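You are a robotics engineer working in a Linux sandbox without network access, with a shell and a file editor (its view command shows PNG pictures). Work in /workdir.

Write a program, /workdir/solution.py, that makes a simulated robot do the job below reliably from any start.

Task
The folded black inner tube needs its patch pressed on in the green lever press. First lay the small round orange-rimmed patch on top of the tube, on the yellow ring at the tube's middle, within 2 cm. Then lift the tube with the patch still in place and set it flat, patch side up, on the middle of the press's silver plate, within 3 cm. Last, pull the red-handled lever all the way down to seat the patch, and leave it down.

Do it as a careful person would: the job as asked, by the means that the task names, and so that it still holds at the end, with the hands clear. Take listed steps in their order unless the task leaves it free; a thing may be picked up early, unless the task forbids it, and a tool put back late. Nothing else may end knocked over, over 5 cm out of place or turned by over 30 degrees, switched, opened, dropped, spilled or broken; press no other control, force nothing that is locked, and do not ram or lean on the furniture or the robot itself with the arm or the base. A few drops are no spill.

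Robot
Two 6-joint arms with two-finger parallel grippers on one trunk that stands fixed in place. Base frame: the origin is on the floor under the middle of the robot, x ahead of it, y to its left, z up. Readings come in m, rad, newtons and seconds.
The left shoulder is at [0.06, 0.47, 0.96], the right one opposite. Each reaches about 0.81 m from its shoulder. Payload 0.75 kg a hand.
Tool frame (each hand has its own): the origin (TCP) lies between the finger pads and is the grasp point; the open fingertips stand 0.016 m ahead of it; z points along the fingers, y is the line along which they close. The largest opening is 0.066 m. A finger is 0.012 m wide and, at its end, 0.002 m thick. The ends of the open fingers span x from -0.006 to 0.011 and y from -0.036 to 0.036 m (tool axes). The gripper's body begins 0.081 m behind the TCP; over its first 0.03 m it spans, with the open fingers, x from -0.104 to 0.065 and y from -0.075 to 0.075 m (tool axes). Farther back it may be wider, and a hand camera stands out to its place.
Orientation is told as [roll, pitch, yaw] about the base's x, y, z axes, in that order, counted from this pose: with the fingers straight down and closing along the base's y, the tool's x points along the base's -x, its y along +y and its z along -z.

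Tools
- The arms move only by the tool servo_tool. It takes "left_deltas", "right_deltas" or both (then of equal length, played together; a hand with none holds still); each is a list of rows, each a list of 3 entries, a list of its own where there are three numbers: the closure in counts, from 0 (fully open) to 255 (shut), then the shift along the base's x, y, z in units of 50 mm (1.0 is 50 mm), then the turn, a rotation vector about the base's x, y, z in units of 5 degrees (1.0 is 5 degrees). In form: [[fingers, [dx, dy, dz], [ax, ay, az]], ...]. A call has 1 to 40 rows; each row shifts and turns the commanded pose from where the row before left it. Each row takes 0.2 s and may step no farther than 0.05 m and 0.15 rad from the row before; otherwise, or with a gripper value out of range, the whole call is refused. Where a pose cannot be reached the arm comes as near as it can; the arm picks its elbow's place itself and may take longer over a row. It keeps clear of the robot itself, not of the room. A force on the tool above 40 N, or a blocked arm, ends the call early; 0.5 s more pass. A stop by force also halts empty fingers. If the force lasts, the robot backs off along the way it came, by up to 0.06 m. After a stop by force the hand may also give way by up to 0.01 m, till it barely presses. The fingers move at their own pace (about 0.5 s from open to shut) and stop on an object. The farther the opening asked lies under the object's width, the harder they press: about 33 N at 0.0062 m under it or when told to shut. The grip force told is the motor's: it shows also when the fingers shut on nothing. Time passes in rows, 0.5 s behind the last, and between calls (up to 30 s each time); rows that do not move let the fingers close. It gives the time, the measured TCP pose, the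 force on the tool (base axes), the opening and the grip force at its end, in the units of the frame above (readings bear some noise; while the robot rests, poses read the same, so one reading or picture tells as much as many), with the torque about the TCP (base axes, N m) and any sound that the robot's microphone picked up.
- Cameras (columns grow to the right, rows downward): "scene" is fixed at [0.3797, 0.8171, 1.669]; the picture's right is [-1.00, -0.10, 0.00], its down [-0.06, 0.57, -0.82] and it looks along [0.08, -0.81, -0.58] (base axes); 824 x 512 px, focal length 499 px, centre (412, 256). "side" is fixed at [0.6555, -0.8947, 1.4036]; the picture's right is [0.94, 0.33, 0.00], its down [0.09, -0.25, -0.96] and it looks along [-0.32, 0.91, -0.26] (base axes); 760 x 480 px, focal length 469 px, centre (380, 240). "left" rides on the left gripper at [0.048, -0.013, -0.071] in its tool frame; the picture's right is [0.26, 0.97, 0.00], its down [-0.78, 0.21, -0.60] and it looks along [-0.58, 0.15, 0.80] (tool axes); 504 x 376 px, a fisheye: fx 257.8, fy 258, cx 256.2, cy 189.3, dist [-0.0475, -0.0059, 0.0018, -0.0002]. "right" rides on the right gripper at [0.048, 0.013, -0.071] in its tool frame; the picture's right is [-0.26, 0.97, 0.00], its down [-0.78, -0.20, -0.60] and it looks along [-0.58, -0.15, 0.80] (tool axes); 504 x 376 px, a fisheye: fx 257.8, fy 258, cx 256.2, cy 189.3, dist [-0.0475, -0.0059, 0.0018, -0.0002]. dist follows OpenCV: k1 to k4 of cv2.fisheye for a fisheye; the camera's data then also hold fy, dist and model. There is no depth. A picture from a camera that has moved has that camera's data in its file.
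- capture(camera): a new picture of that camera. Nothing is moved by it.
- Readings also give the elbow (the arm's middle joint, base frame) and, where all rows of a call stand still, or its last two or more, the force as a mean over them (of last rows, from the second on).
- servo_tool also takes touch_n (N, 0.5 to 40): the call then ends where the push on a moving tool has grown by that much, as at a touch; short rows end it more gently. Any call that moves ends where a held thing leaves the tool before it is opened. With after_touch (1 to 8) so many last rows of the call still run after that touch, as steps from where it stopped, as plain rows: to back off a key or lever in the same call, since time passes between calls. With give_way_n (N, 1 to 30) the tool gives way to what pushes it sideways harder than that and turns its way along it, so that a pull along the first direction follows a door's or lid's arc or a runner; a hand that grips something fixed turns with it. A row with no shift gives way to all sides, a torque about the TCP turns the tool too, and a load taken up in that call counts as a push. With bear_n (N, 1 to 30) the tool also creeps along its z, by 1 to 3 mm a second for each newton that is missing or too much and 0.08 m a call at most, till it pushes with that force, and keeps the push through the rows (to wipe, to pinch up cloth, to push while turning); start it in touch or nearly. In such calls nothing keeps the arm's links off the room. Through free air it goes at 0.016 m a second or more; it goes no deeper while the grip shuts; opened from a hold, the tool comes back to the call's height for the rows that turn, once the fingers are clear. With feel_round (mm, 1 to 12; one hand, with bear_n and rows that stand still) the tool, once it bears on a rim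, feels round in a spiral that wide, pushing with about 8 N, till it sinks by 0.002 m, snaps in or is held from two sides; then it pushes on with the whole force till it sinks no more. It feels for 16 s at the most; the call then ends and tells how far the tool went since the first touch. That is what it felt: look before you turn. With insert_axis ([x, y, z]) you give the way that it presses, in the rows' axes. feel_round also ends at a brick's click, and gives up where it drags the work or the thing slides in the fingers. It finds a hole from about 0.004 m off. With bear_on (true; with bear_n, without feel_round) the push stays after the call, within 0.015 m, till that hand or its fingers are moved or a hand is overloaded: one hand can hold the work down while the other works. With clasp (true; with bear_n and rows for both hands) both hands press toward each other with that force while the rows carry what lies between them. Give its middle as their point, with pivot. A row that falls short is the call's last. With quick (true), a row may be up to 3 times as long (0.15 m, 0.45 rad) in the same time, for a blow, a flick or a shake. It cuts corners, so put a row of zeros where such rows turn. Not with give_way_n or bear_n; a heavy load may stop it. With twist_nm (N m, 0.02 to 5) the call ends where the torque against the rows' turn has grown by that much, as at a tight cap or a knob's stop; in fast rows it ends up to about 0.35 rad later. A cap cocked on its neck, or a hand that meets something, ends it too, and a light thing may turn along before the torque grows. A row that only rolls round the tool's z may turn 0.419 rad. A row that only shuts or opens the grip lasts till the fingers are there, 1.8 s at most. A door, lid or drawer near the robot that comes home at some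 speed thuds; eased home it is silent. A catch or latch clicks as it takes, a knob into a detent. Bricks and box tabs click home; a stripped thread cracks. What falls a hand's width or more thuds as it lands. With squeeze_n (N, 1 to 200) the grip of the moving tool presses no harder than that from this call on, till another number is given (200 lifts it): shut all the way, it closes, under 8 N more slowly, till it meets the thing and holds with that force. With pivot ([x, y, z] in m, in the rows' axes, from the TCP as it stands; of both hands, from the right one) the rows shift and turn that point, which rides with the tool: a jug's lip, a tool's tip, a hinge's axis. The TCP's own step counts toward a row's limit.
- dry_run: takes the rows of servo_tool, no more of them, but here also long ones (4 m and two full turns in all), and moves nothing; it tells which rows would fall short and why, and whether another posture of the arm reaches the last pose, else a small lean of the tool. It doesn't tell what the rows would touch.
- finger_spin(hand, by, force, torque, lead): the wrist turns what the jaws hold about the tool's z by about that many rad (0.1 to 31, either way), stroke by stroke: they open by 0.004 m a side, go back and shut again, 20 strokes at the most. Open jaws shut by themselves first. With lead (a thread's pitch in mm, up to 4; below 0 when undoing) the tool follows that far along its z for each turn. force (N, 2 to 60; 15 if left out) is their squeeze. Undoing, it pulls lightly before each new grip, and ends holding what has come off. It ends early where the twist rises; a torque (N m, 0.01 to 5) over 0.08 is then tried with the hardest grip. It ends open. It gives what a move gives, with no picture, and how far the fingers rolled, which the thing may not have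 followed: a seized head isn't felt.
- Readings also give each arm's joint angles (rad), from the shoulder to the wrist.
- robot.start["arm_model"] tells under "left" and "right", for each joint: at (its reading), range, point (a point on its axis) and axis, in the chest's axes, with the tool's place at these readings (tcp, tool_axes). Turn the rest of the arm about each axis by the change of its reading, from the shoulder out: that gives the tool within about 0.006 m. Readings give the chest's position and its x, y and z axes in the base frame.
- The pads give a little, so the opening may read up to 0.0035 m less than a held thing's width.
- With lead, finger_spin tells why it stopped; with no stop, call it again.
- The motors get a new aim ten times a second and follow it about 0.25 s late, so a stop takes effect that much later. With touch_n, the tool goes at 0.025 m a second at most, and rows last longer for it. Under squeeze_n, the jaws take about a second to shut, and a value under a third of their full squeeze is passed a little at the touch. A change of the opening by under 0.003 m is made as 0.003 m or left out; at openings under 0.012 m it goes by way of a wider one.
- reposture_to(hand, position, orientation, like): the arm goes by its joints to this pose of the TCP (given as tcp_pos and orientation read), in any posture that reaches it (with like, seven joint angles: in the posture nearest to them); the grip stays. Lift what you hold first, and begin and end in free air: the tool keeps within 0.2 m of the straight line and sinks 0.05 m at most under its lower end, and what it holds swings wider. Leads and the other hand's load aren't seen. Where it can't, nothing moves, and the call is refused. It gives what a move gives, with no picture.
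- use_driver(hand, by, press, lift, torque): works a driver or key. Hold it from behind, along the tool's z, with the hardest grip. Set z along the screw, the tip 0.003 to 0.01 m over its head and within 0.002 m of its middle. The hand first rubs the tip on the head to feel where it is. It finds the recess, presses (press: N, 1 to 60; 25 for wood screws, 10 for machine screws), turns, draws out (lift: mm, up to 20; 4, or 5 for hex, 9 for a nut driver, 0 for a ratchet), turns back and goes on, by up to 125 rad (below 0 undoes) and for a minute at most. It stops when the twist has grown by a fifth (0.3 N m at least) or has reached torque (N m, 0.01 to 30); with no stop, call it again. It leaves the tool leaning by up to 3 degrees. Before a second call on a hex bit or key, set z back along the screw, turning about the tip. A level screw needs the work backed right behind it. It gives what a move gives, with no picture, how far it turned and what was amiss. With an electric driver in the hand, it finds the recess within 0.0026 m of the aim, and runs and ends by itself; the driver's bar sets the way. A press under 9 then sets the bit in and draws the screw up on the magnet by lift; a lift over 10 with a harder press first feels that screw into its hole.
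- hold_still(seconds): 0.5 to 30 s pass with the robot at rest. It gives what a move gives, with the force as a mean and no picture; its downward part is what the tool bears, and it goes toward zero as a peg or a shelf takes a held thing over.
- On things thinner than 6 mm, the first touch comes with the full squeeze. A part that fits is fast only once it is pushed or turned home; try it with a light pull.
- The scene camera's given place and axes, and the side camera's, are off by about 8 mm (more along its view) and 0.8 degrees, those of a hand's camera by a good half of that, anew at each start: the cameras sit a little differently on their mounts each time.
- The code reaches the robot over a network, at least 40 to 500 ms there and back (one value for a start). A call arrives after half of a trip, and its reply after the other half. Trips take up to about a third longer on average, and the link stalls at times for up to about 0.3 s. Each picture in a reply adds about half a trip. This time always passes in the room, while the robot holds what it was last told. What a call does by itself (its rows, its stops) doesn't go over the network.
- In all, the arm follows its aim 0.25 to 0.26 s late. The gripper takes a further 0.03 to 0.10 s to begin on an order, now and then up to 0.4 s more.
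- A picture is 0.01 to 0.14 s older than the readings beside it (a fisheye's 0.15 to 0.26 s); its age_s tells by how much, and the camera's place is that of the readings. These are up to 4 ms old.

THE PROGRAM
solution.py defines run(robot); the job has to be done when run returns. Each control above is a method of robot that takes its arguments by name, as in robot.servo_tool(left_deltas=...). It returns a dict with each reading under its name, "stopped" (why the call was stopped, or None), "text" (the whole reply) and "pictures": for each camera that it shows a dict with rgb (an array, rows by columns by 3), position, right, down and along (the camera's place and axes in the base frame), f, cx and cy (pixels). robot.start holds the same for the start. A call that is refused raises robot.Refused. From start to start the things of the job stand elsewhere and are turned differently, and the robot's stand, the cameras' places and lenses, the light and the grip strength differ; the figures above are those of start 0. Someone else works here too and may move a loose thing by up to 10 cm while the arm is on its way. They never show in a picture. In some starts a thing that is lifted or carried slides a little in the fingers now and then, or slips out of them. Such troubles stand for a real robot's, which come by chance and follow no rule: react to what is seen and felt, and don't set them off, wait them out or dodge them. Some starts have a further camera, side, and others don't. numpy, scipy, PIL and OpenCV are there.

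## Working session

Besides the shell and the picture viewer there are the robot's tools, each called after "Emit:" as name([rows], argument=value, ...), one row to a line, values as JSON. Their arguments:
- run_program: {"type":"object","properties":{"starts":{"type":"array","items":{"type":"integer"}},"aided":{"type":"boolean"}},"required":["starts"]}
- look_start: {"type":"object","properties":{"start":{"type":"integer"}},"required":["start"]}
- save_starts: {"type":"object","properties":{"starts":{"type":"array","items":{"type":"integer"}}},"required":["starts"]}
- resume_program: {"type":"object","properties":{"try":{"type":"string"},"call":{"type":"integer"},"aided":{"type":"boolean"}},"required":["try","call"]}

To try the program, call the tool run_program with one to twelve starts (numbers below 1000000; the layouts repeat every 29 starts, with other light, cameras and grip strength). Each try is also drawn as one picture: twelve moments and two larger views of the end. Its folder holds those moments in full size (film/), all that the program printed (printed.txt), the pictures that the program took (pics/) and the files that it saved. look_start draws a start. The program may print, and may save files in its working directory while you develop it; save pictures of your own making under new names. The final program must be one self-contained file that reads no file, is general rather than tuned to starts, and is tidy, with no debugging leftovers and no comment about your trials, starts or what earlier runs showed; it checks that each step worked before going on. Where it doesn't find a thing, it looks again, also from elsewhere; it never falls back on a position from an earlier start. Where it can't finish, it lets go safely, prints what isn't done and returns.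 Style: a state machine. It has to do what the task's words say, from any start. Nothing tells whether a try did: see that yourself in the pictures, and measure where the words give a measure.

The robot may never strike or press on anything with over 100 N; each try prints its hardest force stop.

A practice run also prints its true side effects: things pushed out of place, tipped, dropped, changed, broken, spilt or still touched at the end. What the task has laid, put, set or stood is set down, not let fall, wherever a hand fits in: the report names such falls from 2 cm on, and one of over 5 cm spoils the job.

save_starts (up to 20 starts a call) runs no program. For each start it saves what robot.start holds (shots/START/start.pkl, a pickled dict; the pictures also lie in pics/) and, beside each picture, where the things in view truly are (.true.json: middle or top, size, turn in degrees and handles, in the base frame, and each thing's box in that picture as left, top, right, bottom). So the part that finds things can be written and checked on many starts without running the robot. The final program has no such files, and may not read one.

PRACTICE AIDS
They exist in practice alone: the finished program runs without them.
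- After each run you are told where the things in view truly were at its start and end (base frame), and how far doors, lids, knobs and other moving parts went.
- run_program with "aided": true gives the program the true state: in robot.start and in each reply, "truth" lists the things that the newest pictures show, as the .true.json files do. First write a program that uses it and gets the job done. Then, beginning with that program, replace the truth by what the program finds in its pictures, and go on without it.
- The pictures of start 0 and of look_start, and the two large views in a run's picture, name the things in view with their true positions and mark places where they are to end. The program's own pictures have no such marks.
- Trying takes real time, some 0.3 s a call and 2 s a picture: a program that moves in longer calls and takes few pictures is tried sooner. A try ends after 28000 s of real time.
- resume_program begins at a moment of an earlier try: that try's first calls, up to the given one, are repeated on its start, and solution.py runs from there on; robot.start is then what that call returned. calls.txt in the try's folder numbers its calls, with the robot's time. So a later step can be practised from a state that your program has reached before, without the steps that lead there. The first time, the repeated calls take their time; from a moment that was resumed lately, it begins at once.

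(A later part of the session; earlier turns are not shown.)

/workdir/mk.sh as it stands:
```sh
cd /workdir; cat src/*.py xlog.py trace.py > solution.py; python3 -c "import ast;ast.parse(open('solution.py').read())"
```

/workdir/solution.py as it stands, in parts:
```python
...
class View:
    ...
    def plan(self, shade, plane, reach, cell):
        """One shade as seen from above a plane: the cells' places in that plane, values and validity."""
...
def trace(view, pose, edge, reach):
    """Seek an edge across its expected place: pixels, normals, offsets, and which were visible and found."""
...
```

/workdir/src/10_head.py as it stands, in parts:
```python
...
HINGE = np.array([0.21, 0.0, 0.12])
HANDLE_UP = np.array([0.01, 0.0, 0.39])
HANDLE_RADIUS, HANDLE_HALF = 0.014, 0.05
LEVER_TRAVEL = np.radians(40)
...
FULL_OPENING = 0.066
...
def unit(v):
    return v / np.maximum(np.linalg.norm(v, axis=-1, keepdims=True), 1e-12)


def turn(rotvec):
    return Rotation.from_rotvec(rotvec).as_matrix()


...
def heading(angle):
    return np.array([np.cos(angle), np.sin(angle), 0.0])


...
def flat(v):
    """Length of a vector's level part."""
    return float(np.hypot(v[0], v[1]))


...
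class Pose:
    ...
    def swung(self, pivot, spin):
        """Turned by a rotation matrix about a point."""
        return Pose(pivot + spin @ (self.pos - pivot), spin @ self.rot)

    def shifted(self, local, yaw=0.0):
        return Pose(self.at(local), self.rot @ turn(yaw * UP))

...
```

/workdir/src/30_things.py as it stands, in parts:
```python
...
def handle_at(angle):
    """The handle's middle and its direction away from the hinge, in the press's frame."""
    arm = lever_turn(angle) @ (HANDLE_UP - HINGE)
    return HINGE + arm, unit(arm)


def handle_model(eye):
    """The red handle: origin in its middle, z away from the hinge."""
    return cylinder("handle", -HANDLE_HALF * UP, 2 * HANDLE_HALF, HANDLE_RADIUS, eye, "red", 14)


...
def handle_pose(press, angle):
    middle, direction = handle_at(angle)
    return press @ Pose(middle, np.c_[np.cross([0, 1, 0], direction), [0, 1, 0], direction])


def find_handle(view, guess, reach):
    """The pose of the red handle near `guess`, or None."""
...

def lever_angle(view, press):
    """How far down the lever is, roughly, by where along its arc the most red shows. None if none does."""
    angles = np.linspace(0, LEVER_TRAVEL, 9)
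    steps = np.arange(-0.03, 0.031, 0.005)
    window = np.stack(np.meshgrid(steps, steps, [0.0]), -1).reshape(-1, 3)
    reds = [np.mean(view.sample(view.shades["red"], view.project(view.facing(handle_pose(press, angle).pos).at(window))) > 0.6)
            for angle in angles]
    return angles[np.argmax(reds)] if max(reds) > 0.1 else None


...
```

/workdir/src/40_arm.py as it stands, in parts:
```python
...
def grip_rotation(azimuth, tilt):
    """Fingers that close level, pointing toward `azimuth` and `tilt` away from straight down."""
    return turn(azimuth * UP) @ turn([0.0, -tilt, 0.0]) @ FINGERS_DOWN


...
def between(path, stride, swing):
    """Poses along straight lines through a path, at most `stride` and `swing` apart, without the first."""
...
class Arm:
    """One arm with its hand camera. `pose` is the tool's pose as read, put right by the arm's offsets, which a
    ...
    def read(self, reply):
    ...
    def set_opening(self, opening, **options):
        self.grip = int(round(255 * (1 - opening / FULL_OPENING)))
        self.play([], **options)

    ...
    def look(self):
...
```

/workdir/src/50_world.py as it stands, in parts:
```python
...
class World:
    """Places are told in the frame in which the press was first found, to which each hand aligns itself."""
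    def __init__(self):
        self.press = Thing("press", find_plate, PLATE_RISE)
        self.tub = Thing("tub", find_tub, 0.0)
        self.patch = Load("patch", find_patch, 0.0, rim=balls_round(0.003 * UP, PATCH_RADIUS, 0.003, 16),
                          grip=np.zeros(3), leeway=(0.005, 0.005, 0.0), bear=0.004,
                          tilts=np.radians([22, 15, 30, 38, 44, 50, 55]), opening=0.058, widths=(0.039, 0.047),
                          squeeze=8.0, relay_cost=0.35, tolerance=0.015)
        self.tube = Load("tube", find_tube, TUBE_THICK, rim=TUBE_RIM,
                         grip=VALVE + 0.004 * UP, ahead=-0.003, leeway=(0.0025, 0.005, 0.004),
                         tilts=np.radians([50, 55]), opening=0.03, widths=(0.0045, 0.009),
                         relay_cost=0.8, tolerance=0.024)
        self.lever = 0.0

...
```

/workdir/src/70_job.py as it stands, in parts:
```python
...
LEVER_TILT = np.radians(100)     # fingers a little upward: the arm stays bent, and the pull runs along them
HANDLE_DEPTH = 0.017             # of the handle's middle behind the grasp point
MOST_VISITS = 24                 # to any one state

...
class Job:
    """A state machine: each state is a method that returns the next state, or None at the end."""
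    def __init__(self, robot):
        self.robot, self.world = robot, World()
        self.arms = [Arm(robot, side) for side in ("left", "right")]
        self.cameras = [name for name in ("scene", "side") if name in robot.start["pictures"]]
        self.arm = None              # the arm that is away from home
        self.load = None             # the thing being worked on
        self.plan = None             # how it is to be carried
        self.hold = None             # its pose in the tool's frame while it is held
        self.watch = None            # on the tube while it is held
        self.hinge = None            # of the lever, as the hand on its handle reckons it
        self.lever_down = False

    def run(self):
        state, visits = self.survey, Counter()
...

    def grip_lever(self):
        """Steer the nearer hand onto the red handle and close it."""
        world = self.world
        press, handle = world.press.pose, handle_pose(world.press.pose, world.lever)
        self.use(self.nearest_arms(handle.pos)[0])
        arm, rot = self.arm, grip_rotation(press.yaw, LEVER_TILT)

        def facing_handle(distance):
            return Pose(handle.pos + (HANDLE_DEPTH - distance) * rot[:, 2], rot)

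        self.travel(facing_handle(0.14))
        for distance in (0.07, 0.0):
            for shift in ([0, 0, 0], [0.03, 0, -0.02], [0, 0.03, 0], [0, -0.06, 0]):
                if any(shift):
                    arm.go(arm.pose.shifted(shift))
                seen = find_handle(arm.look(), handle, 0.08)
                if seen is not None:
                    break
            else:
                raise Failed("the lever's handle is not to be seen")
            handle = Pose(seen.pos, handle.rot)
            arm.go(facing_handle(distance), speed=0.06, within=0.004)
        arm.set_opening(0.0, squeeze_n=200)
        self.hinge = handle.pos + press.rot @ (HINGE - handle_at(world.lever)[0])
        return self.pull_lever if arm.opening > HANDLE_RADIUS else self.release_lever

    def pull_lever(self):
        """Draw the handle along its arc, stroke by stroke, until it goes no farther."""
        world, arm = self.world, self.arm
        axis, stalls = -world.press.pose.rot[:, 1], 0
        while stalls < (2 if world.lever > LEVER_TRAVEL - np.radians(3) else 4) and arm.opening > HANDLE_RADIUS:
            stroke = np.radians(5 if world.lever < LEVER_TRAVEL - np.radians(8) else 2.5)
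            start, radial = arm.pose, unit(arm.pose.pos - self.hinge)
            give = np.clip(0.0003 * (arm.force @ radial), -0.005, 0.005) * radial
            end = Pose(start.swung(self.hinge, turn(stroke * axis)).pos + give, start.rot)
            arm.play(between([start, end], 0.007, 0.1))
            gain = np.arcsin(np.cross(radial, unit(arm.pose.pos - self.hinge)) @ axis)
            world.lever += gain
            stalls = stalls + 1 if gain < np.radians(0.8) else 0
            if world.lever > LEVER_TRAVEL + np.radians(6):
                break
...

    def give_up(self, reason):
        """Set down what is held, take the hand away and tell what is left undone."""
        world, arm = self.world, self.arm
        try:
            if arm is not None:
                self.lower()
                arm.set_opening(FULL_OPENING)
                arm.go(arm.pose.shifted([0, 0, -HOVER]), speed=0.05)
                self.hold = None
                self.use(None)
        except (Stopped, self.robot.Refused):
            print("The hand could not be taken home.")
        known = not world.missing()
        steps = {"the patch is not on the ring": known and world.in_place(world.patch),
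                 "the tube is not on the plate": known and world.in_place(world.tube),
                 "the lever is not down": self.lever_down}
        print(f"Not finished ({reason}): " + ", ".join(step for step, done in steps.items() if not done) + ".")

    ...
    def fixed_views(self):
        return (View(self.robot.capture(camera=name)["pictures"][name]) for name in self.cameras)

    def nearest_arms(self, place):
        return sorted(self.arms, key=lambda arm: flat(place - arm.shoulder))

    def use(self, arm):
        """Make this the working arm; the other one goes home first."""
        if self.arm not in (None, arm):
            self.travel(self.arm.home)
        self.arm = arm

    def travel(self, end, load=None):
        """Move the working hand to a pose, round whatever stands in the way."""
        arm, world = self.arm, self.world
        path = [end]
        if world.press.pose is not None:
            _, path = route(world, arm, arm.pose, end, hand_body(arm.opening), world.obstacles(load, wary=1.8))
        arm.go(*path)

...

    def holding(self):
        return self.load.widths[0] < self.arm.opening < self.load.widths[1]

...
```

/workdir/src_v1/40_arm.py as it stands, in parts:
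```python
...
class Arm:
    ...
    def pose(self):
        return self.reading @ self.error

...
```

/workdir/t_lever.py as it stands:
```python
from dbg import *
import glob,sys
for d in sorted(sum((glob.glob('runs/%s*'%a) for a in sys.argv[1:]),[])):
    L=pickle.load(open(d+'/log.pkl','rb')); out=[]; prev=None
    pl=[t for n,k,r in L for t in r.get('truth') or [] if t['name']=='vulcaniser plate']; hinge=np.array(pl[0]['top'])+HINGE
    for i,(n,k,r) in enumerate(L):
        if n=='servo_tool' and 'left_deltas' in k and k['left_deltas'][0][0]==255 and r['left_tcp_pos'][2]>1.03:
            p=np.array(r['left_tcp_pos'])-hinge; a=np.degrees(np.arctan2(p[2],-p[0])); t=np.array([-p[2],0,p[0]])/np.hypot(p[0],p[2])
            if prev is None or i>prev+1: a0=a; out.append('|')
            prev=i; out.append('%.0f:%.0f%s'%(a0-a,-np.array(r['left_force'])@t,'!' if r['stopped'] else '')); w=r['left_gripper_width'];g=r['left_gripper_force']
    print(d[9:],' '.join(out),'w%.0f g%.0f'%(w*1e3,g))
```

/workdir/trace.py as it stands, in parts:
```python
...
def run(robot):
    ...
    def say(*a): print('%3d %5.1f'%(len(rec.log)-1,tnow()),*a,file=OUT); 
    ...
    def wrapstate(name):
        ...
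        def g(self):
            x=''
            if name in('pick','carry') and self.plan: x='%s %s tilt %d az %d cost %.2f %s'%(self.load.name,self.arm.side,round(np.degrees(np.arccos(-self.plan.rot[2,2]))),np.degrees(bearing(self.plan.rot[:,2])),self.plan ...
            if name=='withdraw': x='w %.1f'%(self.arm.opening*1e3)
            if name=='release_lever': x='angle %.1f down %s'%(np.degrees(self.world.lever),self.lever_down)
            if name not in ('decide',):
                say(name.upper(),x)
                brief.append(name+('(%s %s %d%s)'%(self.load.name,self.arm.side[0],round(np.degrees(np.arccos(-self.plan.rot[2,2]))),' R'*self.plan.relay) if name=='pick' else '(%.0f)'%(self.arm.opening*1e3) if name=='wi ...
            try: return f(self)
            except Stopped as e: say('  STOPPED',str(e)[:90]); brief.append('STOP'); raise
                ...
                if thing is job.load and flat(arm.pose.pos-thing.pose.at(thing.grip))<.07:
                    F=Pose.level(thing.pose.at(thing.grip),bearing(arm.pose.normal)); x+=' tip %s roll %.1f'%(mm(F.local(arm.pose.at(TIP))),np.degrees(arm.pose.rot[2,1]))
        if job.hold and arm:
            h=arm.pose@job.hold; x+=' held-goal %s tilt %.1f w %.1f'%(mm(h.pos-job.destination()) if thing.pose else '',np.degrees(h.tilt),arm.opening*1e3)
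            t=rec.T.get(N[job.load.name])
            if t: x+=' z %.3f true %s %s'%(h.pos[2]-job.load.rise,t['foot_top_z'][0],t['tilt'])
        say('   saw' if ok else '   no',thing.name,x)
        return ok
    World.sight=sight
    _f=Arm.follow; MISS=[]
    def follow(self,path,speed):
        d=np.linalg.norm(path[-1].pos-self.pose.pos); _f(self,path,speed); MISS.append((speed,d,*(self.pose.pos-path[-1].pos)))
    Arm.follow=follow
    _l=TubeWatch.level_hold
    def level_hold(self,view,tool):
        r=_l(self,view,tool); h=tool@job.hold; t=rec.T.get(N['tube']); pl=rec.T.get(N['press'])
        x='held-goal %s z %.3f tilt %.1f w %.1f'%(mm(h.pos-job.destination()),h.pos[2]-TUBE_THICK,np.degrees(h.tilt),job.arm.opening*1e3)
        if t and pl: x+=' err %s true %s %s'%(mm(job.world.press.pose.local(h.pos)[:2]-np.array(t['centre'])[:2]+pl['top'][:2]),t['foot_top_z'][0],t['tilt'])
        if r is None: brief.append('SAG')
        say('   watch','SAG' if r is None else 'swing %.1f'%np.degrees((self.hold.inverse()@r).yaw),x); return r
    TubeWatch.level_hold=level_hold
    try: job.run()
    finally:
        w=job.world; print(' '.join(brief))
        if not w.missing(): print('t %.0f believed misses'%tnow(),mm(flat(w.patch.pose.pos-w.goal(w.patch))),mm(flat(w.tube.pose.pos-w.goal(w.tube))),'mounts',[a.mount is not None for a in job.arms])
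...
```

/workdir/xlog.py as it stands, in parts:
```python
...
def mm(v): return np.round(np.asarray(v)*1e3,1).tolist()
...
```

```bash
cd /workdir && cp -r src src_v3 && python3 - <<'E'
def sub(f,a,b,n=1):
    s=open(f).read(); assert s.count(a)>=1,(f,a); open(f,'w').write(s.replace(a,b,n))
T='src/30_things.py'; A='src/40_arm.py'; W='src/50_world.py'; J='src/70_job.py'; H='src/10_head.py'
sub(W,"tolerance=0.024","tolerance=0.018")
sub(T,'''def handle_model(eye):''','''def lever_angle_of(spoke):
    """How far down the lever is when its handle lies this way from the hinge, in the press's axes."""
    top = HANDLE_UP - HINGE
    return np.arctan2(top[2], -top[0]) - np.arctan2(spoke[2], -spoke[0])


def handle_model(eye):''')
sub(T,"def lever_angle(view, press):","def rough_lever_angle(view, press):")
sub(T,"How far down the lever is, roughly, by where","How far down the lever is, by where")
sub(J,"MOST_VISITS = 24 ","LEVER_DOWN = np.radians(35.5)    # beyond this it has snapped home; the tube stops it short of its full travel\nMOST_VISITS = 24 ")
sub(J,"        self.lever_down = False\n\n","\n")
s=open(J).read()
a=s.index("    def grip_lever(self):"); b=s.index("    def give_up(self")
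s=s[:a]+'''    def grip_lever(self):
        """Steer the nearer hand onto the red handle and close it."""
        press = self.world.press.pose
        handle = handle_pose(press, self.world.lever).pos
        self.use(self.nearest_arms(handle)[0])
        arm, rot = self.arm, grip_rotation(press.yaw, LEVER_TILT)

        def facing_handle(distance):
            return Pose(handle + (HANDLE_DEPTH - distance) * rot[:, 2], rot)

        self.travel(facing_handle(0.14))
        for distance in (0.07, 0.0):
            for shift in ([0, 0, 0], [0.03, 0, -0.02], [0, 0.03, 0], [0, -0.06, 0]):
                if any(shift):
                    arm.go(arm.pose.shifted(shift))
                handle = self.sight_handle()
                if handle is not None:
                    break
            else:
                return self.check_lever
            arm.go(facing_handle(distance), speed=0.06, within=0.004)
        arm.set_opening(0.0, squeeze_n=200)
        return self.pull_lever if arm.opening > HANDLE_RADIUS else self.release_lever

    def pull_lever(self):
        """Draw the handle along its arc, stroke by stroke, until it goes no farther."""
        world, arm = self.world, self.arm
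        axis, stalls = -world.press.pose.rot[:, 1], 0
        while arm.opening > HANDLE_RADIUS and world.lever < LEVER_TRAVEL + np.radians(4):
            stroke = np.radians(5 if world.lever < LEVER_TRAVEL - np.radians(8) else 2.5)
            start, radial = arm.pose, unit(arm.pose.pos - self.hinge)
            give = np.clip(0.0003 * (arm.force @ radial), -0.005, 0.005) * radial
            end = Pose(start.swung(self.hinge, turn(stroke * axis)).pos + give, start.rot)
            arm.play(between([start, end], 0.007, 0.1))
            gain = np.arcsin(np.cross(radial, unit(arm.pose.pos - self.hinge)) @ axis)
            world.lever += gain
            stalls = stalls + 1 if gain < np.radians(0.8) else 0
            if stalls >= (2 if world.lever > LEVER_TRAVEL - np.radians(3) else 4):
                break
        world.lever = np.clip(world.lever, 0.0, LEVER_TRAVEL)
        return self.release_lever

    def release_lever(self):
        """Let go of the handle, draw back and see where it stays."""
        self.arm.set_opening(FULL_OPENING)
        self.arm.go(self.arm.pose.shifted([0, 0, -0.11]), speed=0.06)
        seen = self.sight_handle() is not None
        return self.grip_lever if seen and self.world.lever < LEVER_DOWN else self.check_lever

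    def check_lever(self):
        """With the hands clear, see whether the lever is down."""
        world = self.world
        self.use(None)
        angles = (rough_lever_angle(view, world.press.pose) for view in self.fixed_views())
        angle = next((angle for angle in angles if angle is not None), world.lever)
        if abs(angle - world.lever) > np.radians(12):
            world.lever = angle
        if world.lever < LEVER_DOWN:
            return self.grip_lever
        print("Done: the patch is on the tube, the tube is on the plate and the lever is down.")
        return None

'''+s[b:]
s=s.replace('"the lever is not down": self.lever_down}','"the lever is not down": world.lever > LEVER_DOWN}')
s=s.replace('''    def holding(self):''','''    def sight_handle(self):
        """The handle's middle as the working hand sees it, or None.
        At the top it tells where the hinge is, and once it has been pulled, how far down the lever is."""
        world, press = self.world, self.world.press.pose
        seen = find_handle(self.arm.look(), handle_pose(press, world.lever), 0.08)
        if seen is None:
            return None
        if self.hinge is None or world.lever == 0:
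            self.hinge = seen.pos + press.rot @ (HINGE - handle_at(world.lever)[0])
        else:
            world.lever = np.clip(lever_angle_of((seen.pos - self.hinge) @ press.rot), 0.0, LEVER_TRAVEL)
        return seen.pos

    def holding(self):''')
open(J,'w').write(s)
s=open('trace.py').read()
s=s.replace("x='angle %.1f down %s'%(np.degrees(self.world.lever),self.lever_down)","x='angle %.1f'%np.degrees(self.world.lever)")
s=s.replace("    World.sight=sight\n","""    World.sight=sight
    _h=Job.sight_handle
    def sh(self):
        was=self.world.lever; r=_h(self)
        if was>0: brief.append('H%s'%('-' if r is None else '%.1f'%np.degrees(lever_angle_of((r-self.hinge)@self.world.press.pose.rot))))
        say('   handle',r is not None and mm(r-handle_pose(self.world.press.pose,was).pos)); return r
    Job.sight_handle=sh
    inject(job,brief)
""",1)
open('trace.py','w').write(s)
open('fault.py','w').write('''
def inject(job,brief):
    w=job.world; rg=np.random.default_rng(int(job.robot.start['pictures']['scene']['position'][0]*1e5)%100000); st={'n':0}
    F=FAULTS[rg.integers(len(FAULTS))] if FAULTS else ''
    if F: brief.append('FAULT:'+F)
    _d=Job.destination; _w=Job.withdraw
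    def until_release(load,offset):
        def dest(self): return _d(self)+(offset() if self.load is load and not st['n'] and not self.plan.relay else 0)
        def withdraw(self):
            if self.hold and self.load is load and not self.plan.relay and flat((self.arm.pose@self.hold).pos-dest(self))<.02: st['n']+=1
            return _w(self)
        withdraw.__name__='withdraw'; Job.destination=dest; Job.withdraw=withdraw
    if 'offset' in F:
        o=rg.uniform(.025,.045)*heading(rg.uniform(0,7)); brief.append(str(mm(o[:2]))); until_release(w.tube,lambda:o)
    if 'edge' in F:
        o=np.array([rg.uniform(-.06,.06),rg.choice([-1,1])*rg.uniform(.03,.055),0]); brief.append(str(mm(o[:2]))); until_release(w.patch,lambda:w.tube.pose.rot@o)
    if 'patchoff' in F:
        o=np.array([rg.choice([-1,1])*rg.uniform(.024,.035),rg.uniform(-.012,.012),0]); brief.append(str(mm(o[:2]))); until_release(w.patch,lambda:w.tube.pose.rot@o)
        _i=World.in_place
        def in_place(self,load):
            if load is w.patch and st['n']==1:
                if flat(w.tube.pose.pos-w.press.pose.pos)>.05: return True
                st['n']=2
            return _i(self,load)
        World.in_place=in_place
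    if 'drop' in F:
        at=rg.uniform(.06,.19); brief.append('%.0f'%(at*1e3)); _go=Arm.go
        def go(self,*path,**k):
            if job.hold and job.load is w.tube and not st['n'] and len(path)>1:
                cut=[i for i,p in enumerate(path) if flat((p@job.hold).pos-w.press.pose.pos)<at]
                if cut:
                    st['n']=1; _go(self,*path[:cut[0]+1],**k); self.set_opening(.012); return
            _go(self,*path,**k)
        Arm.go=go
    if 'lever' in F:
        at=np.radians(rg.uniform(8,30)); brief.append('%.0f'%np.degrees(at)); _p=Arm.play
        def play(self,poses,**k):
            if w.lever>at and not st.get('l'): st['l']=1; self.set_opening(.06); self.opening=0; return True
            return _p(self,poses,**k)
        Arm.play=play
    if 'blind' in F: job.cameras=[]
''')
open('mk.sh','w').write('''cd /workdir; (cat src/*.py xlog.py fault.py trace.py; echo "FAULTS='$1'.split()") > solution.py; python3 -c "import ast;ast.parse(open('solution.py').read())"\n''')
E
sh mk.sh "offset+lever drop+blind"
```

```text
(no output)
```

Emit:
run_program(starts=[30,31,32,33,34,35,36,37], aided=true)

```text
start 30: the program ran to its end; ended at 237 s after 143 calls; force stops 3, the hardest at 40 N; side effects: none; picture: runs/016_start30/film.png
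truly, at the start (base frame, m): tube patch middle [0.597, -0.115, 0.881], turned -39.0 degrees; folded inner tube middle [0.568, 0.036, 0.897], turned 90.0 degrees; vulcaniser plate top [0.59, 0.25, 0.9], turned -90.0 degrees; tube vulcaniser clamp lever middle [0.659, 0.25, 1.116], turned to 0.0 degrees (shut 0.0, open 40.0); tube vulcaniser switch middle [0.436, 0.37, 0.83], turned to 0.0 degrees (shut 0.0, open 90.0)
truly, at the end (base frame, m): tube patch middle [0.585, 0.259, 0.909], turned -99.0 degrees; folded inner tube middle [0.588, 0.25, 0.917], turned 37.0 degrees; vulcaniser plate top [0.59, 0.25, 0.9], turned -90.0 degrees; tube vulcaniser clamp lever middle [0.63, 0.25, 1.009], turned to 38.1 degrees (shut 0.0, open 40.0)
truly, parts that move: tube vulcaniser clamp lever turns from 0 (shut) to 40 (open) degrees: 0 at the start, 0 to 38.1 on the way, 38.1 at the end; tube vulcaniser switch turns from 0 (shut) to 90 (open) degrees: 0 at the start, 0 to 0 on the way, 0 at the end
Done: the patch is on the tube, the tube is on the plate and the lever is down.
FAULT:offset+lever [32.8, 19.8] 26 survey inspect pick(patch r 50) lift carry set_down withdraw(43) inspect inspect pick(tube l 50) lift carry set_down withdraw(6) inspect pick(tube l 50) lift carry set_down withdraw(6) inspect grip_lever pull_lever release_lever(29) H27.2 grip_lever H27.5 H27.5 pull_lever release_lever(36) H35.2 grip_lever H36.0 H36.0 pull_lever release_lever(36) H35.5 check_lever
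t 237 believed misses 3.9 2.0 mounts [True, True]

start 31: the program ran to its end; ended at 196 s after 137 calls; force stops 1, the hardest at 40 N; side effects: none; picture: runs/016_start31/film.png
truly, at the start (base frame, m): tube patch middle [0.554, -0.091, 0.881], turned 75.0 degrees; folded inner tube middle [0.571, 0.092, 0.897], turned 90.0 degrees; vulcaniser plate top [0.64, 0.3, 0.9], turned -90.0 degrees; tube vulcaniser clamp lever middle [0.709, 0.3, 1.116], turned to 0.0 degrees (shut 0.0, open 40.0); tube vulcaniser switch middle [0.486, 0.42, 0.83], turned to 0.0 degrees (shut 0.0, open 90.0)
truly, at the end (base frame, m): tube patch middle [0.652, 0.303, 0.909], turned 140.0 degrees; folded inner tube middle [0.644, 0.305, 0.917], turned 148.0 degrees; vulcaniser plate top [0.64, 0.3, 0.9], turned -90.0 degrees; tube vulcaniser clamp lever middle [0.68, 0.3, 1.009], turned to 37.9 degrees (shut 0.0, open 40.0); tube vulcaniser switch middle [0.486, 0.42, 0.83], turned to 0.0 degrees (shut 0.0, open 90.0)
truly, parts that move: tube vulcaniser clamp lever turns from 0 (shut) to 40 (open) degrees: 0 at the start, 0 to 38 on the way, 37.9 at the end; tube vulcaniser switch turns from 0 (shut) to 90 (open) degrees: 0 at the start, 0 to 0 on the way, 0 at the end
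Done: the patch is on the tube, the tube is on the plate and the lever is down.
FAULT:drop+blind 149 survey search_press survey search_bench inspect pick(patch r 30 R) lift carry set_down withdraw(42) inspect inspect pick(patch l 44) lift carry set_down withdraw(42) inspect pick(tube l 50) lift carry withdraw(12) inspect pick(tube l 50) lift carry set_down withdraw(7) inspect grip_lever pull_lever release_lever(39) H36.9 check_lever
t 196 believed misses 9.1 8.3 mounts [True, True]

start 32: the program ran to its end; ended at 167 s after 113 calls; force stops 1, the hardest at 40 N; side effects: none; picture: runs/016_start32/film.png
truly, at the start (base frame, m): tube patch middle [0.321, -0.095, 0.881], turned -22.0 degrees; folded inner tube middle [0.479, -0.08, 0.897], turned 90.0 degrees; vulcaniser plate top [0.44, 0.2, 0.9], turned -90.0 degrees; tube vulcaniser clamp lever middle [0.509, 0.2, 1.116], turned to 0.0 degrees (shut 0.0, open 40.0); tube vulcaniser switch middle [0.286, 0.32, 0.83], turned to 0.0 degrees (shut 0.0, open 90.0)
truly, at the end (base frame, m): tube patch middle [0.442, 0.19, 0.909], turned 6.0 degrees; folded inner tube middle [0.442, 0.199, 0.917], turned 124.0 degrees; vulcaniser plate top [0.44, 0.2, 0.9], turned -90.0 degrees; tube vulcaniser clamp lever middle [0.48, 0.2, 1.009], turned to 38.0 degrees (shut 0.0, open 40.0); tube vulcaniser switch middle [0.286, 0.32, 0.83], turned to 0.0 degrees (shut 0.0, open 90.0)
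truly, parts that move: tube vulcaniser clamp lever turns from 0 (shut) to 40 (open) degrees: 0 at the start, 0 to 38.1 on the way, 38 at the end; tube vulcaniser switch turns from 0 (shut) to 90 (open) degrees: 0 at the start, 0 to 0 on the way, 0 at the end
Done: the patch is on the tube, the tube is on the plate and the lever is down.
FAULT:drop+blind 157 survey search_press survey search_bench inspect pick(patch r 22) lift carry set_down STOP recover withdraw(32) inspect inspect pick(tube l 50) lift carry withdraw(12) inspect pick(tube l 50) lift carry set_down withdraw(6) inspect grip_lever pull_lever release_lever(39) H36.5 check_lever
t 167 believed misses 6.9 3.2 mounts [True, True]

start 33: the program ran to its end; ended at 159 s after 120 calls; force stops 1, the hardest at 40 N; side effects: none; picture: runs/016_start33/film.png
truly, at the start (base frame, m): tube patch middle [0.602, -0.054, 0.881], turned 173.0 degrees; folded inner tube middle [0.485, -0.008, 0.897], turned 90.0 degrees; vulcaniser plate top [0.54, 0.2, 0.9], turned -90.0 degrees; tube vulcaniser clamp lever middle [0.609, 0.2, 1.116], turned to 0.0 degrees (shut 0.0, open 40.0); tube vulcaniser switch middle [0.386, 0.32, 0.83], turned to 0.0 degrees (shut 0.0, open 90.0)
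truly, at the end (base frame, m): tube patch middle [0.534, 0.2, 0.909], turned -115.0 degrees; folded inner tube middle [0.536, 0.2, 0.917], turned 152.0 degrees; vulcaniser plate top [0.54, 0.2, 0.9], turned -90.0 degrees; tube vulcaniser clamp lever middle [0.58, 0.2, 1.009], turned to 38.1 degrees (shut 0.0, open 40.0); tube vulcaniser switch middle [0.386, 0.32, 0.83], turned to 0.0 degrees (shut 0.0, open 90.0)
truly, parts that move: tube vulcaniser clamp lever turns from 0 (shut) to 40 (open) degrees: 0 at the start, 0 to 38.2 on the way, 38.1 at the end; tube vulcaniser switch turns from 0 (shut) to 90 (open) degrees: 0 at the start, 0 to 0 on the way, 0 at the end
Done: the patch is on the tube, the tube is on the plate and the lever is down.
FAULT:offset+lever [0.8, -32.3] 16 survey inspect pick(patch r 38) lift carry set_down withdraw(42) inspect inspect pick(tube l 50) lift carry set_down withdraw(6) inspect pick(tube l 50) lift carry set_down withdraw(6) inspect grip_lever pull_lever release_lever(20) H19.3 grip_lever H19.1 H19.3 pull_lever release_lever(38) H37.6 check_lever
t 159 believed misses 1.7 3.4 mounts [True, True]

start 34: the program ran to its end; ended at 203 s after 143 calls; force stops 1, the hardest at 40 N; side effects: none; picture: runs/016_start34/film.png
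truly, at the start (base frame, m): tube patch middle [0.486, -0.021, 0.881], turned -79.0 degrees; folded inner tube middle [0.563, -0.001, 0.897], turned 90.0 degrees; vulcaniser plate top [0.59, 0.25, 0.9], turned -90.0 degrees; tube vulcaniser clamp lever middle [0.659, 0.25, 1.116], turned to 0.0 degrees (shut 0.0, open 40.0); tube vulcaniser switch middle [0.436, 0.37, 0.83], turned to 0.0 degrees (shut 0.0, open 90.0)
truly, at the end (base frame, m): tube patch middle [0.599, 0.257, 0.909], turned 3.0 degrees; folded inner tube middle [0.593, 0.258, 0.917], turned 147.0 degrees; vulcaniser plate top [0.59, 0.25, 0.9], turned -90.0 degrees; tube vulcaniser clamp lever middle [0.63, 0.25, 1.009], turned to 37.9 degrees (shut 0.0, open 40.0); tube vulcaniser switch middle [0.436, 0.37, 0.83], turned to 0.0 degrees (shut 0.0, open 90.0)
truly, parts that move: tube vulcaniser clamp lever turns from 0 (shut) to 40 (open) degrees: 0 at the start, 0 to 37.9 on the way, 37.9 at the end; tube vulcaniser switch turns from 0 (shut) to 90 (open) degrees: 0 at the start, 0 to 0 on the way, 0 at the end
Done: the patch is on the tube, the tube is on the plate and the lever is down.
FAULT:drop+blind 126 survey search_press survey search_bench inspect pick(patch r 44) lift carry STOP recover withdraw(33) inspect inspect inspect pick(patch r 44) lift carry set_down withdraw(42) inspect inspect pick(tube l 50) lift carry withdraw(12) inspect pick(tube l 50) lift carry set_down SAG withdraw(8) inspect grip_lever pull_lever release_lever(40) H36.7 check_lever
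t 203 believed misses 8.2 8.3 mounts [True, True]

start 35: the program ran to its end; ended at 168 s after 122 calls; force stops 1, the hardest at 40 N; side effects: none; picture: runs/016_start35/film.png
truly, at the start (base frame, m): tube patch middle [0.531, -0.137, 0.881], turned 1.0 degrees; folded inner tube middle [0.505, 0.02, 0.897], turned 90.0 degrees; vulcaniser plate top [0.59, 0.25, 0.9], turned -90.0 degrees; tube vulcaniser clamp lever middle [0.659, 0.25, 1.116], turned to 0.0 degrees (shut 0.0, open 40.0); tube vulcaniser switch middle [0.436, 0.37, 0.83], turned to 0.0 degrees (shut 0.0, open 90.0)
truly, at the end (base frame, m): tube patch middle [0.579, 0.25, 0.909], turned 68.0 degrees; folded inner tube middle [0.582, 0.25, 0.917], turned 145.0 degrees; vulcaniser plate top [0.59, 0.25, 0.9], turned -90.0 degrees; tube vulcaniser clamp lever middle [0.63, 0.25, 1.009], turned to 38.1 degrees (shut 0.0, open 40.0); tube vulcaniser switch middle [0.436, 0.37, 0.83], turned to 0.0 degrees (shut 0.0, open 90.0)
truly, parts that move: tube vulcaniser clamp lever turns from 0 (shut) to 40 (open) degrees: 0 at the start, 0 to 38.1 on the way, 38.1 at the end; tube vulcaniser switch turns from 0 (shut) to 90 (open) degrees: 0 at the start, 0 to 0 on the way, 0 at the end
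Done: the patch is on the tube, the tube is on the plate and the lever is down.
FAULT:offset+lever [-28.5, 25.3] 29 survey inspect pick(patch r 38) lift carry set_down withdraw(43) inspect inspect pick(tube l 50) lift carry set_down withdraw(6) inspect pick(tube l 50) lift carry set_down withdraw(6) inspect grip_lever pull_lever release_lever(32) H30.2 grip_lever H30.2 H30.7 pull_lever release_lever(38) H37.6 check_lever
t 168 believed misses 2.8 5.9 mounts [True, True]

start 36: the program ran to its end; ended at 194 s after 135 calls; force stops 3, the hardest at 40 N; side effects: none; picture: runs/016_start36/film.png
truly, at the start (base frame, m): tube patch middle [0.438, -0.202, 0.881], turned -80.0 degrees; folded inner tube middle [0.523, -0.062, 0.897], turned 90.0 degrees; vulcaniser plate top [0.54, 0.2, 0.9], turned -90.0 degrees; tube vulcaniser clamp lever middle [0.609, 0.2, 1.116], turned to 0.0 degrees (shut 0.0, open 40.0); tube vulcaniser switch middle [0.386, 0.32, 0.83], turned to 0.0 degrees (shut 0.0, open 90.0)
truly, at the end (base frame, m): tube patch middle [0.537, 0.203, 0.909], turned -96.0 degrees; folded inner tube middle [0.533, 0.2, 0.917], turned 60.0 degrees; vulcaniser plate top [0.54, 0.2, 0.9], turned -90.0 degrees; tube vulcaniser clamp lever middle [0.58, 0.2, 1.009], turned to 38.0 degrees (shut 0.0, open 40.0); tube vulcaniser switch middle [0.386, 0.32, 0.83], turned to 0.0 degrees (shut 0.0, open 90.0)
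truly, parts that move: tube vulcaniser clamp lever turns from 0 (shut) to 40 (open) degrees: 0 at the start, 0 to 38.1 on the way, 38 at the end; tube vulcaniser switch turns from 0 (shut) to 90 (open) degrees: 0 at the start, 0 to 0 on the way, 0 at the end
Done: the patch is on the tube, the tube is on the plate and the lever is down.
FAULT:offset+lever [32.2, 22.8] 16 survey inspect pick(patch r 30) lift carry set_down withdraw(42) inspect inspect pick(tube l 50) lift carry set_down withdraw(6) inspect pick(tube l 50) lift carry SAG set_down withdraw(6) inspect grip_lever pull_lever release_lever(21) H20.5 grip_lever H20.4 H20.4 pull_lever release_lever(36) H35.9 check_lever
t 194 believed misses 5.6 6.2 mounts [True, True]

start 37: the program ran to its end; ended at 175 s after 137 calls; force stops 3, the hardest at 40 N; side effects: none; picture: runs/016_start37/film.png
truly, at the start (base frame, m): tube patch middle [0.591, -0.141, 0.881], turned -39.0 degrees; folded inner tube middle [0.556, 0.04, 0.897], turned 90.0 degrees; vulcaniser plate top [0.64, 0.25, 0.9], turned -90.0 degrees; tube vulcaniser clamp lever middle [0.709, 0.25, 1.116], turned to 0.0 degrees (shut 0.0, open 40.0); tube vulcaniser switch middle [0.486, 0.37, 0.83], turned to 0.0 degrees (shut 0.0, open 90.0)
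truly, at the end (base frame, m): tube patch middle [0.634, 0.246, 0.909], turned 31.0 degrees; folded inner tube middle [0.639, 0.249, 0.917], turned 149.0 degrees; vulcaniser plate top [0.64, 0.25, 0.9], turned -90.0 degrees; tube vulcaniser clamp lever middle [0.68, 0.25, 1.009], turned to 38.1 degrees (shut 0.0, open 40.0); tube vulcaniser switch middle [0.486, 0.37, 0.83], turned to 0.0 degrees (shut 0.0, open 90.0)
truly, parts that move: tube vulcaniser clamp lever turns from 0 (shut) to 40 (open) degrees: 0 at the start, 0 to 38.2 on the way, 38.1 at the end; tube vulcaniser switch turns from 0 (shut) to 90 (open) degrees: 0 at the start, 0 to 0 on the way, 0 at the end
Done: the patch is on the tube, the tube is on the plate and the lever is down.
FAULT:offset+lever [25.7, -11.8] 16 survey inspect pick(patch r 50) withdraw(58) inspect pick(patch r 50) lift carry set_down withdraw(42) inspect inspect pick(tube l 50) lift carry set_down STOP recover abandon_grasp put_down withdraw(6) inspect pick(tube l 50) lift carry set_down withdraw(6) inspect grip_lever pull_lever release_lever(20) H17.7 grip_lever H20.6 H21.3 pull_lever release_lever(40) H38.9 check_lever
t 175 believed misses 4.5 2.0 mounts [True, True]
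```

```bash
cd /workdir && python3 t_lever.py 016_start3[067]; grep -B8 -A3 STOPPED runs/016_start37/trace.txt | cut -c1-160; grep -A22 "PICK tube" runs/016_start36/trace.txt | tail -23 | cut -c1-160; sed -i 's/LEVER_DOWN = np.radians(35.5)/LEVER_DOWN = np.radians(34.5)/' src/70_job.py; sh mk.sh "edge patchoff"
```

```text
start30 | 0:-11 5:19 10:17 16:17 22:20 26:20 31:20 | 0:-2 5:13 9:21 9:1! 9:24 9:2! 9:22 | 0:1 -0:17 -0:27 -0:1! -0:25 w24 g33
start36 | 0:-16 1:-18! 5:22 11:20 16:17 22:18 | 0:10 5:13 10:15 15:9 16:15 16:27 16:0! 16:20 16:0! w24 g34
start37 | 0:16 1:-21! 5:26 10:28 15:27 20:22 | 0:-8 4:15 9:12 14:13 16:16 18:13 20:17 20:30 20:2! w25 g25
 56  71.9 CARRY tube left tilt 50 az -20 cost 0.49 
 58  74.3    watch swing 0.7 held-goal [-100.3, -139.0, 24.2] z 0.924 tilt 1.5 w 6.5 err [-2.5, -2.9] true 0.922 2
 60  76.2    watch swing 0.2 held-goal [-68.6, -86.8, 17.6] z 0.918 tilt 0.5 w 6.5 err [-0.9, -2.7] true 0.916 1
 62  77.8    watch swing 0.7 held-goal [-41.9, -36.2, 17.6] z 0.918 tilt 0.3 w 6.5 err [0.8, -3.0] true 0.915 1
 64  79.5    watch swing 0.7 held-goal [-4.3, -9.7, 19.2] z 0.919 tilt 2.4 w 6.5 err [2.4, -2.5] true 0.915 2
 64  79.5 SET_DOWN 
 66  81.0    watch swing 0.7 held-goal [-4.5, -9.3, 15.4] z 0.915 tilt 1.4 w 6.5 err [3.2, -3.1] true 0.914 1
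 68  82.2    watch swing 0.7 held-goal [-3.8, -10.0, 10.1] z 0.910 tilt 0.6 w 6.5 err [2.9, -2.8] true 0.909 0
 69  83.7   STOPPED stopped in row 3 (left hand): the force on the tool passed its limit at 40 N (the readings
 69  83.7 RECOVER 
 70  84.8 ABANDON_GRASP 
 70  84.8 PUT_DOWN 
 68 100.5 PICK tube left tilt 50 az -34 cost 0.72 
 71 105.1    saw tube err [4.1, 1.6] cam [-1.0, 1.0, -0.0] tip [-32.6, -5.2, 37.6] roll 0.0
 73 107.3    saw tube err [5.3, 2.4] cam [-0.0, 0.0, -0.0] tip [-17.5, 0.9, 22.1] roll -0.0
 75 109.1    saw tube err [3.6, 2.8] cam [0.0, -0.0, 0.0] tip [-7.5, -0.4, 8.8] roll -0.1
 77 110.9    saw tube err [4.1, 1.9] cam [0.0, -0.0, -0.0] tip [-3.7, 0.0, -1.0] roll -0.2
 77 110.9 LIFT 
 81 114.3    watch swing -5.3 held-goal [34.4, 19.8, 12.6] z 0.913 tilt 0.4 w 6.3 err [12.4, 3.7] true 0.899 5
 81 114.3 CARRY tube left tilt 50 az -34 cost 0.72 
 83 116.3    watch SAG held-goal [14.1, 6.9, 20.6] z 0.921 tilt 1.4 w 5.9 err [19.1, -2.2] true 0.899 9
 85 118.5    watch swing -14.7 held-goal [-0.1, -0.8, 17.1] z 0.917 tilt 0.7 w 5.9 err [16.9, -8.8] true 0.899 7
 85 118.5 SET_DOWN 
 87 120.5    watch swing -21.8 held-goal [-1.7, 0.7, 7.6] z 0.908 tilt 0.4 w 5.9 err [15.3, -6.3] true 0.9 5
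 89 122.3    watch swing -23.8 held-goal [-1.6, -0.2, 7.1] z 0.907 tilt 0.6 w 5.9 err [9.4, -2.2] true 0.9 4
 91 123.9    watch swing -25.0 held-goal [0.9, -1.4, 4.1] z 0.904 tilt 0.6 w 5.9 err [10.9, -3.4] true 0.9 3
 93 125.5    watch swing -26.1 held-goal [1.0, -0.8, 0.5] z 0.900 tilt 0.6 w 5.9 err [9.0, -1.8] true 0.9 0
 93 125.5 WITHDRAW w 5.9
 96 130.7 INSPECT 
 98 134.5    saw press  cam [1.0, -0.0, 1.0]
 98 134.5    saw tube err [0.8, -0.8] cam [-0.0, -0.0, 0.0]
 98 134.5    saw patch err [1.3, -0.8] cam [0.0, -0.0, -0.0]
 98 134.5 GRIP_LEVER 
100 139.0    handle [8.9, 4.7, 2.1]
102 141.6    handle [16.3, 4.7, -12.7]
```

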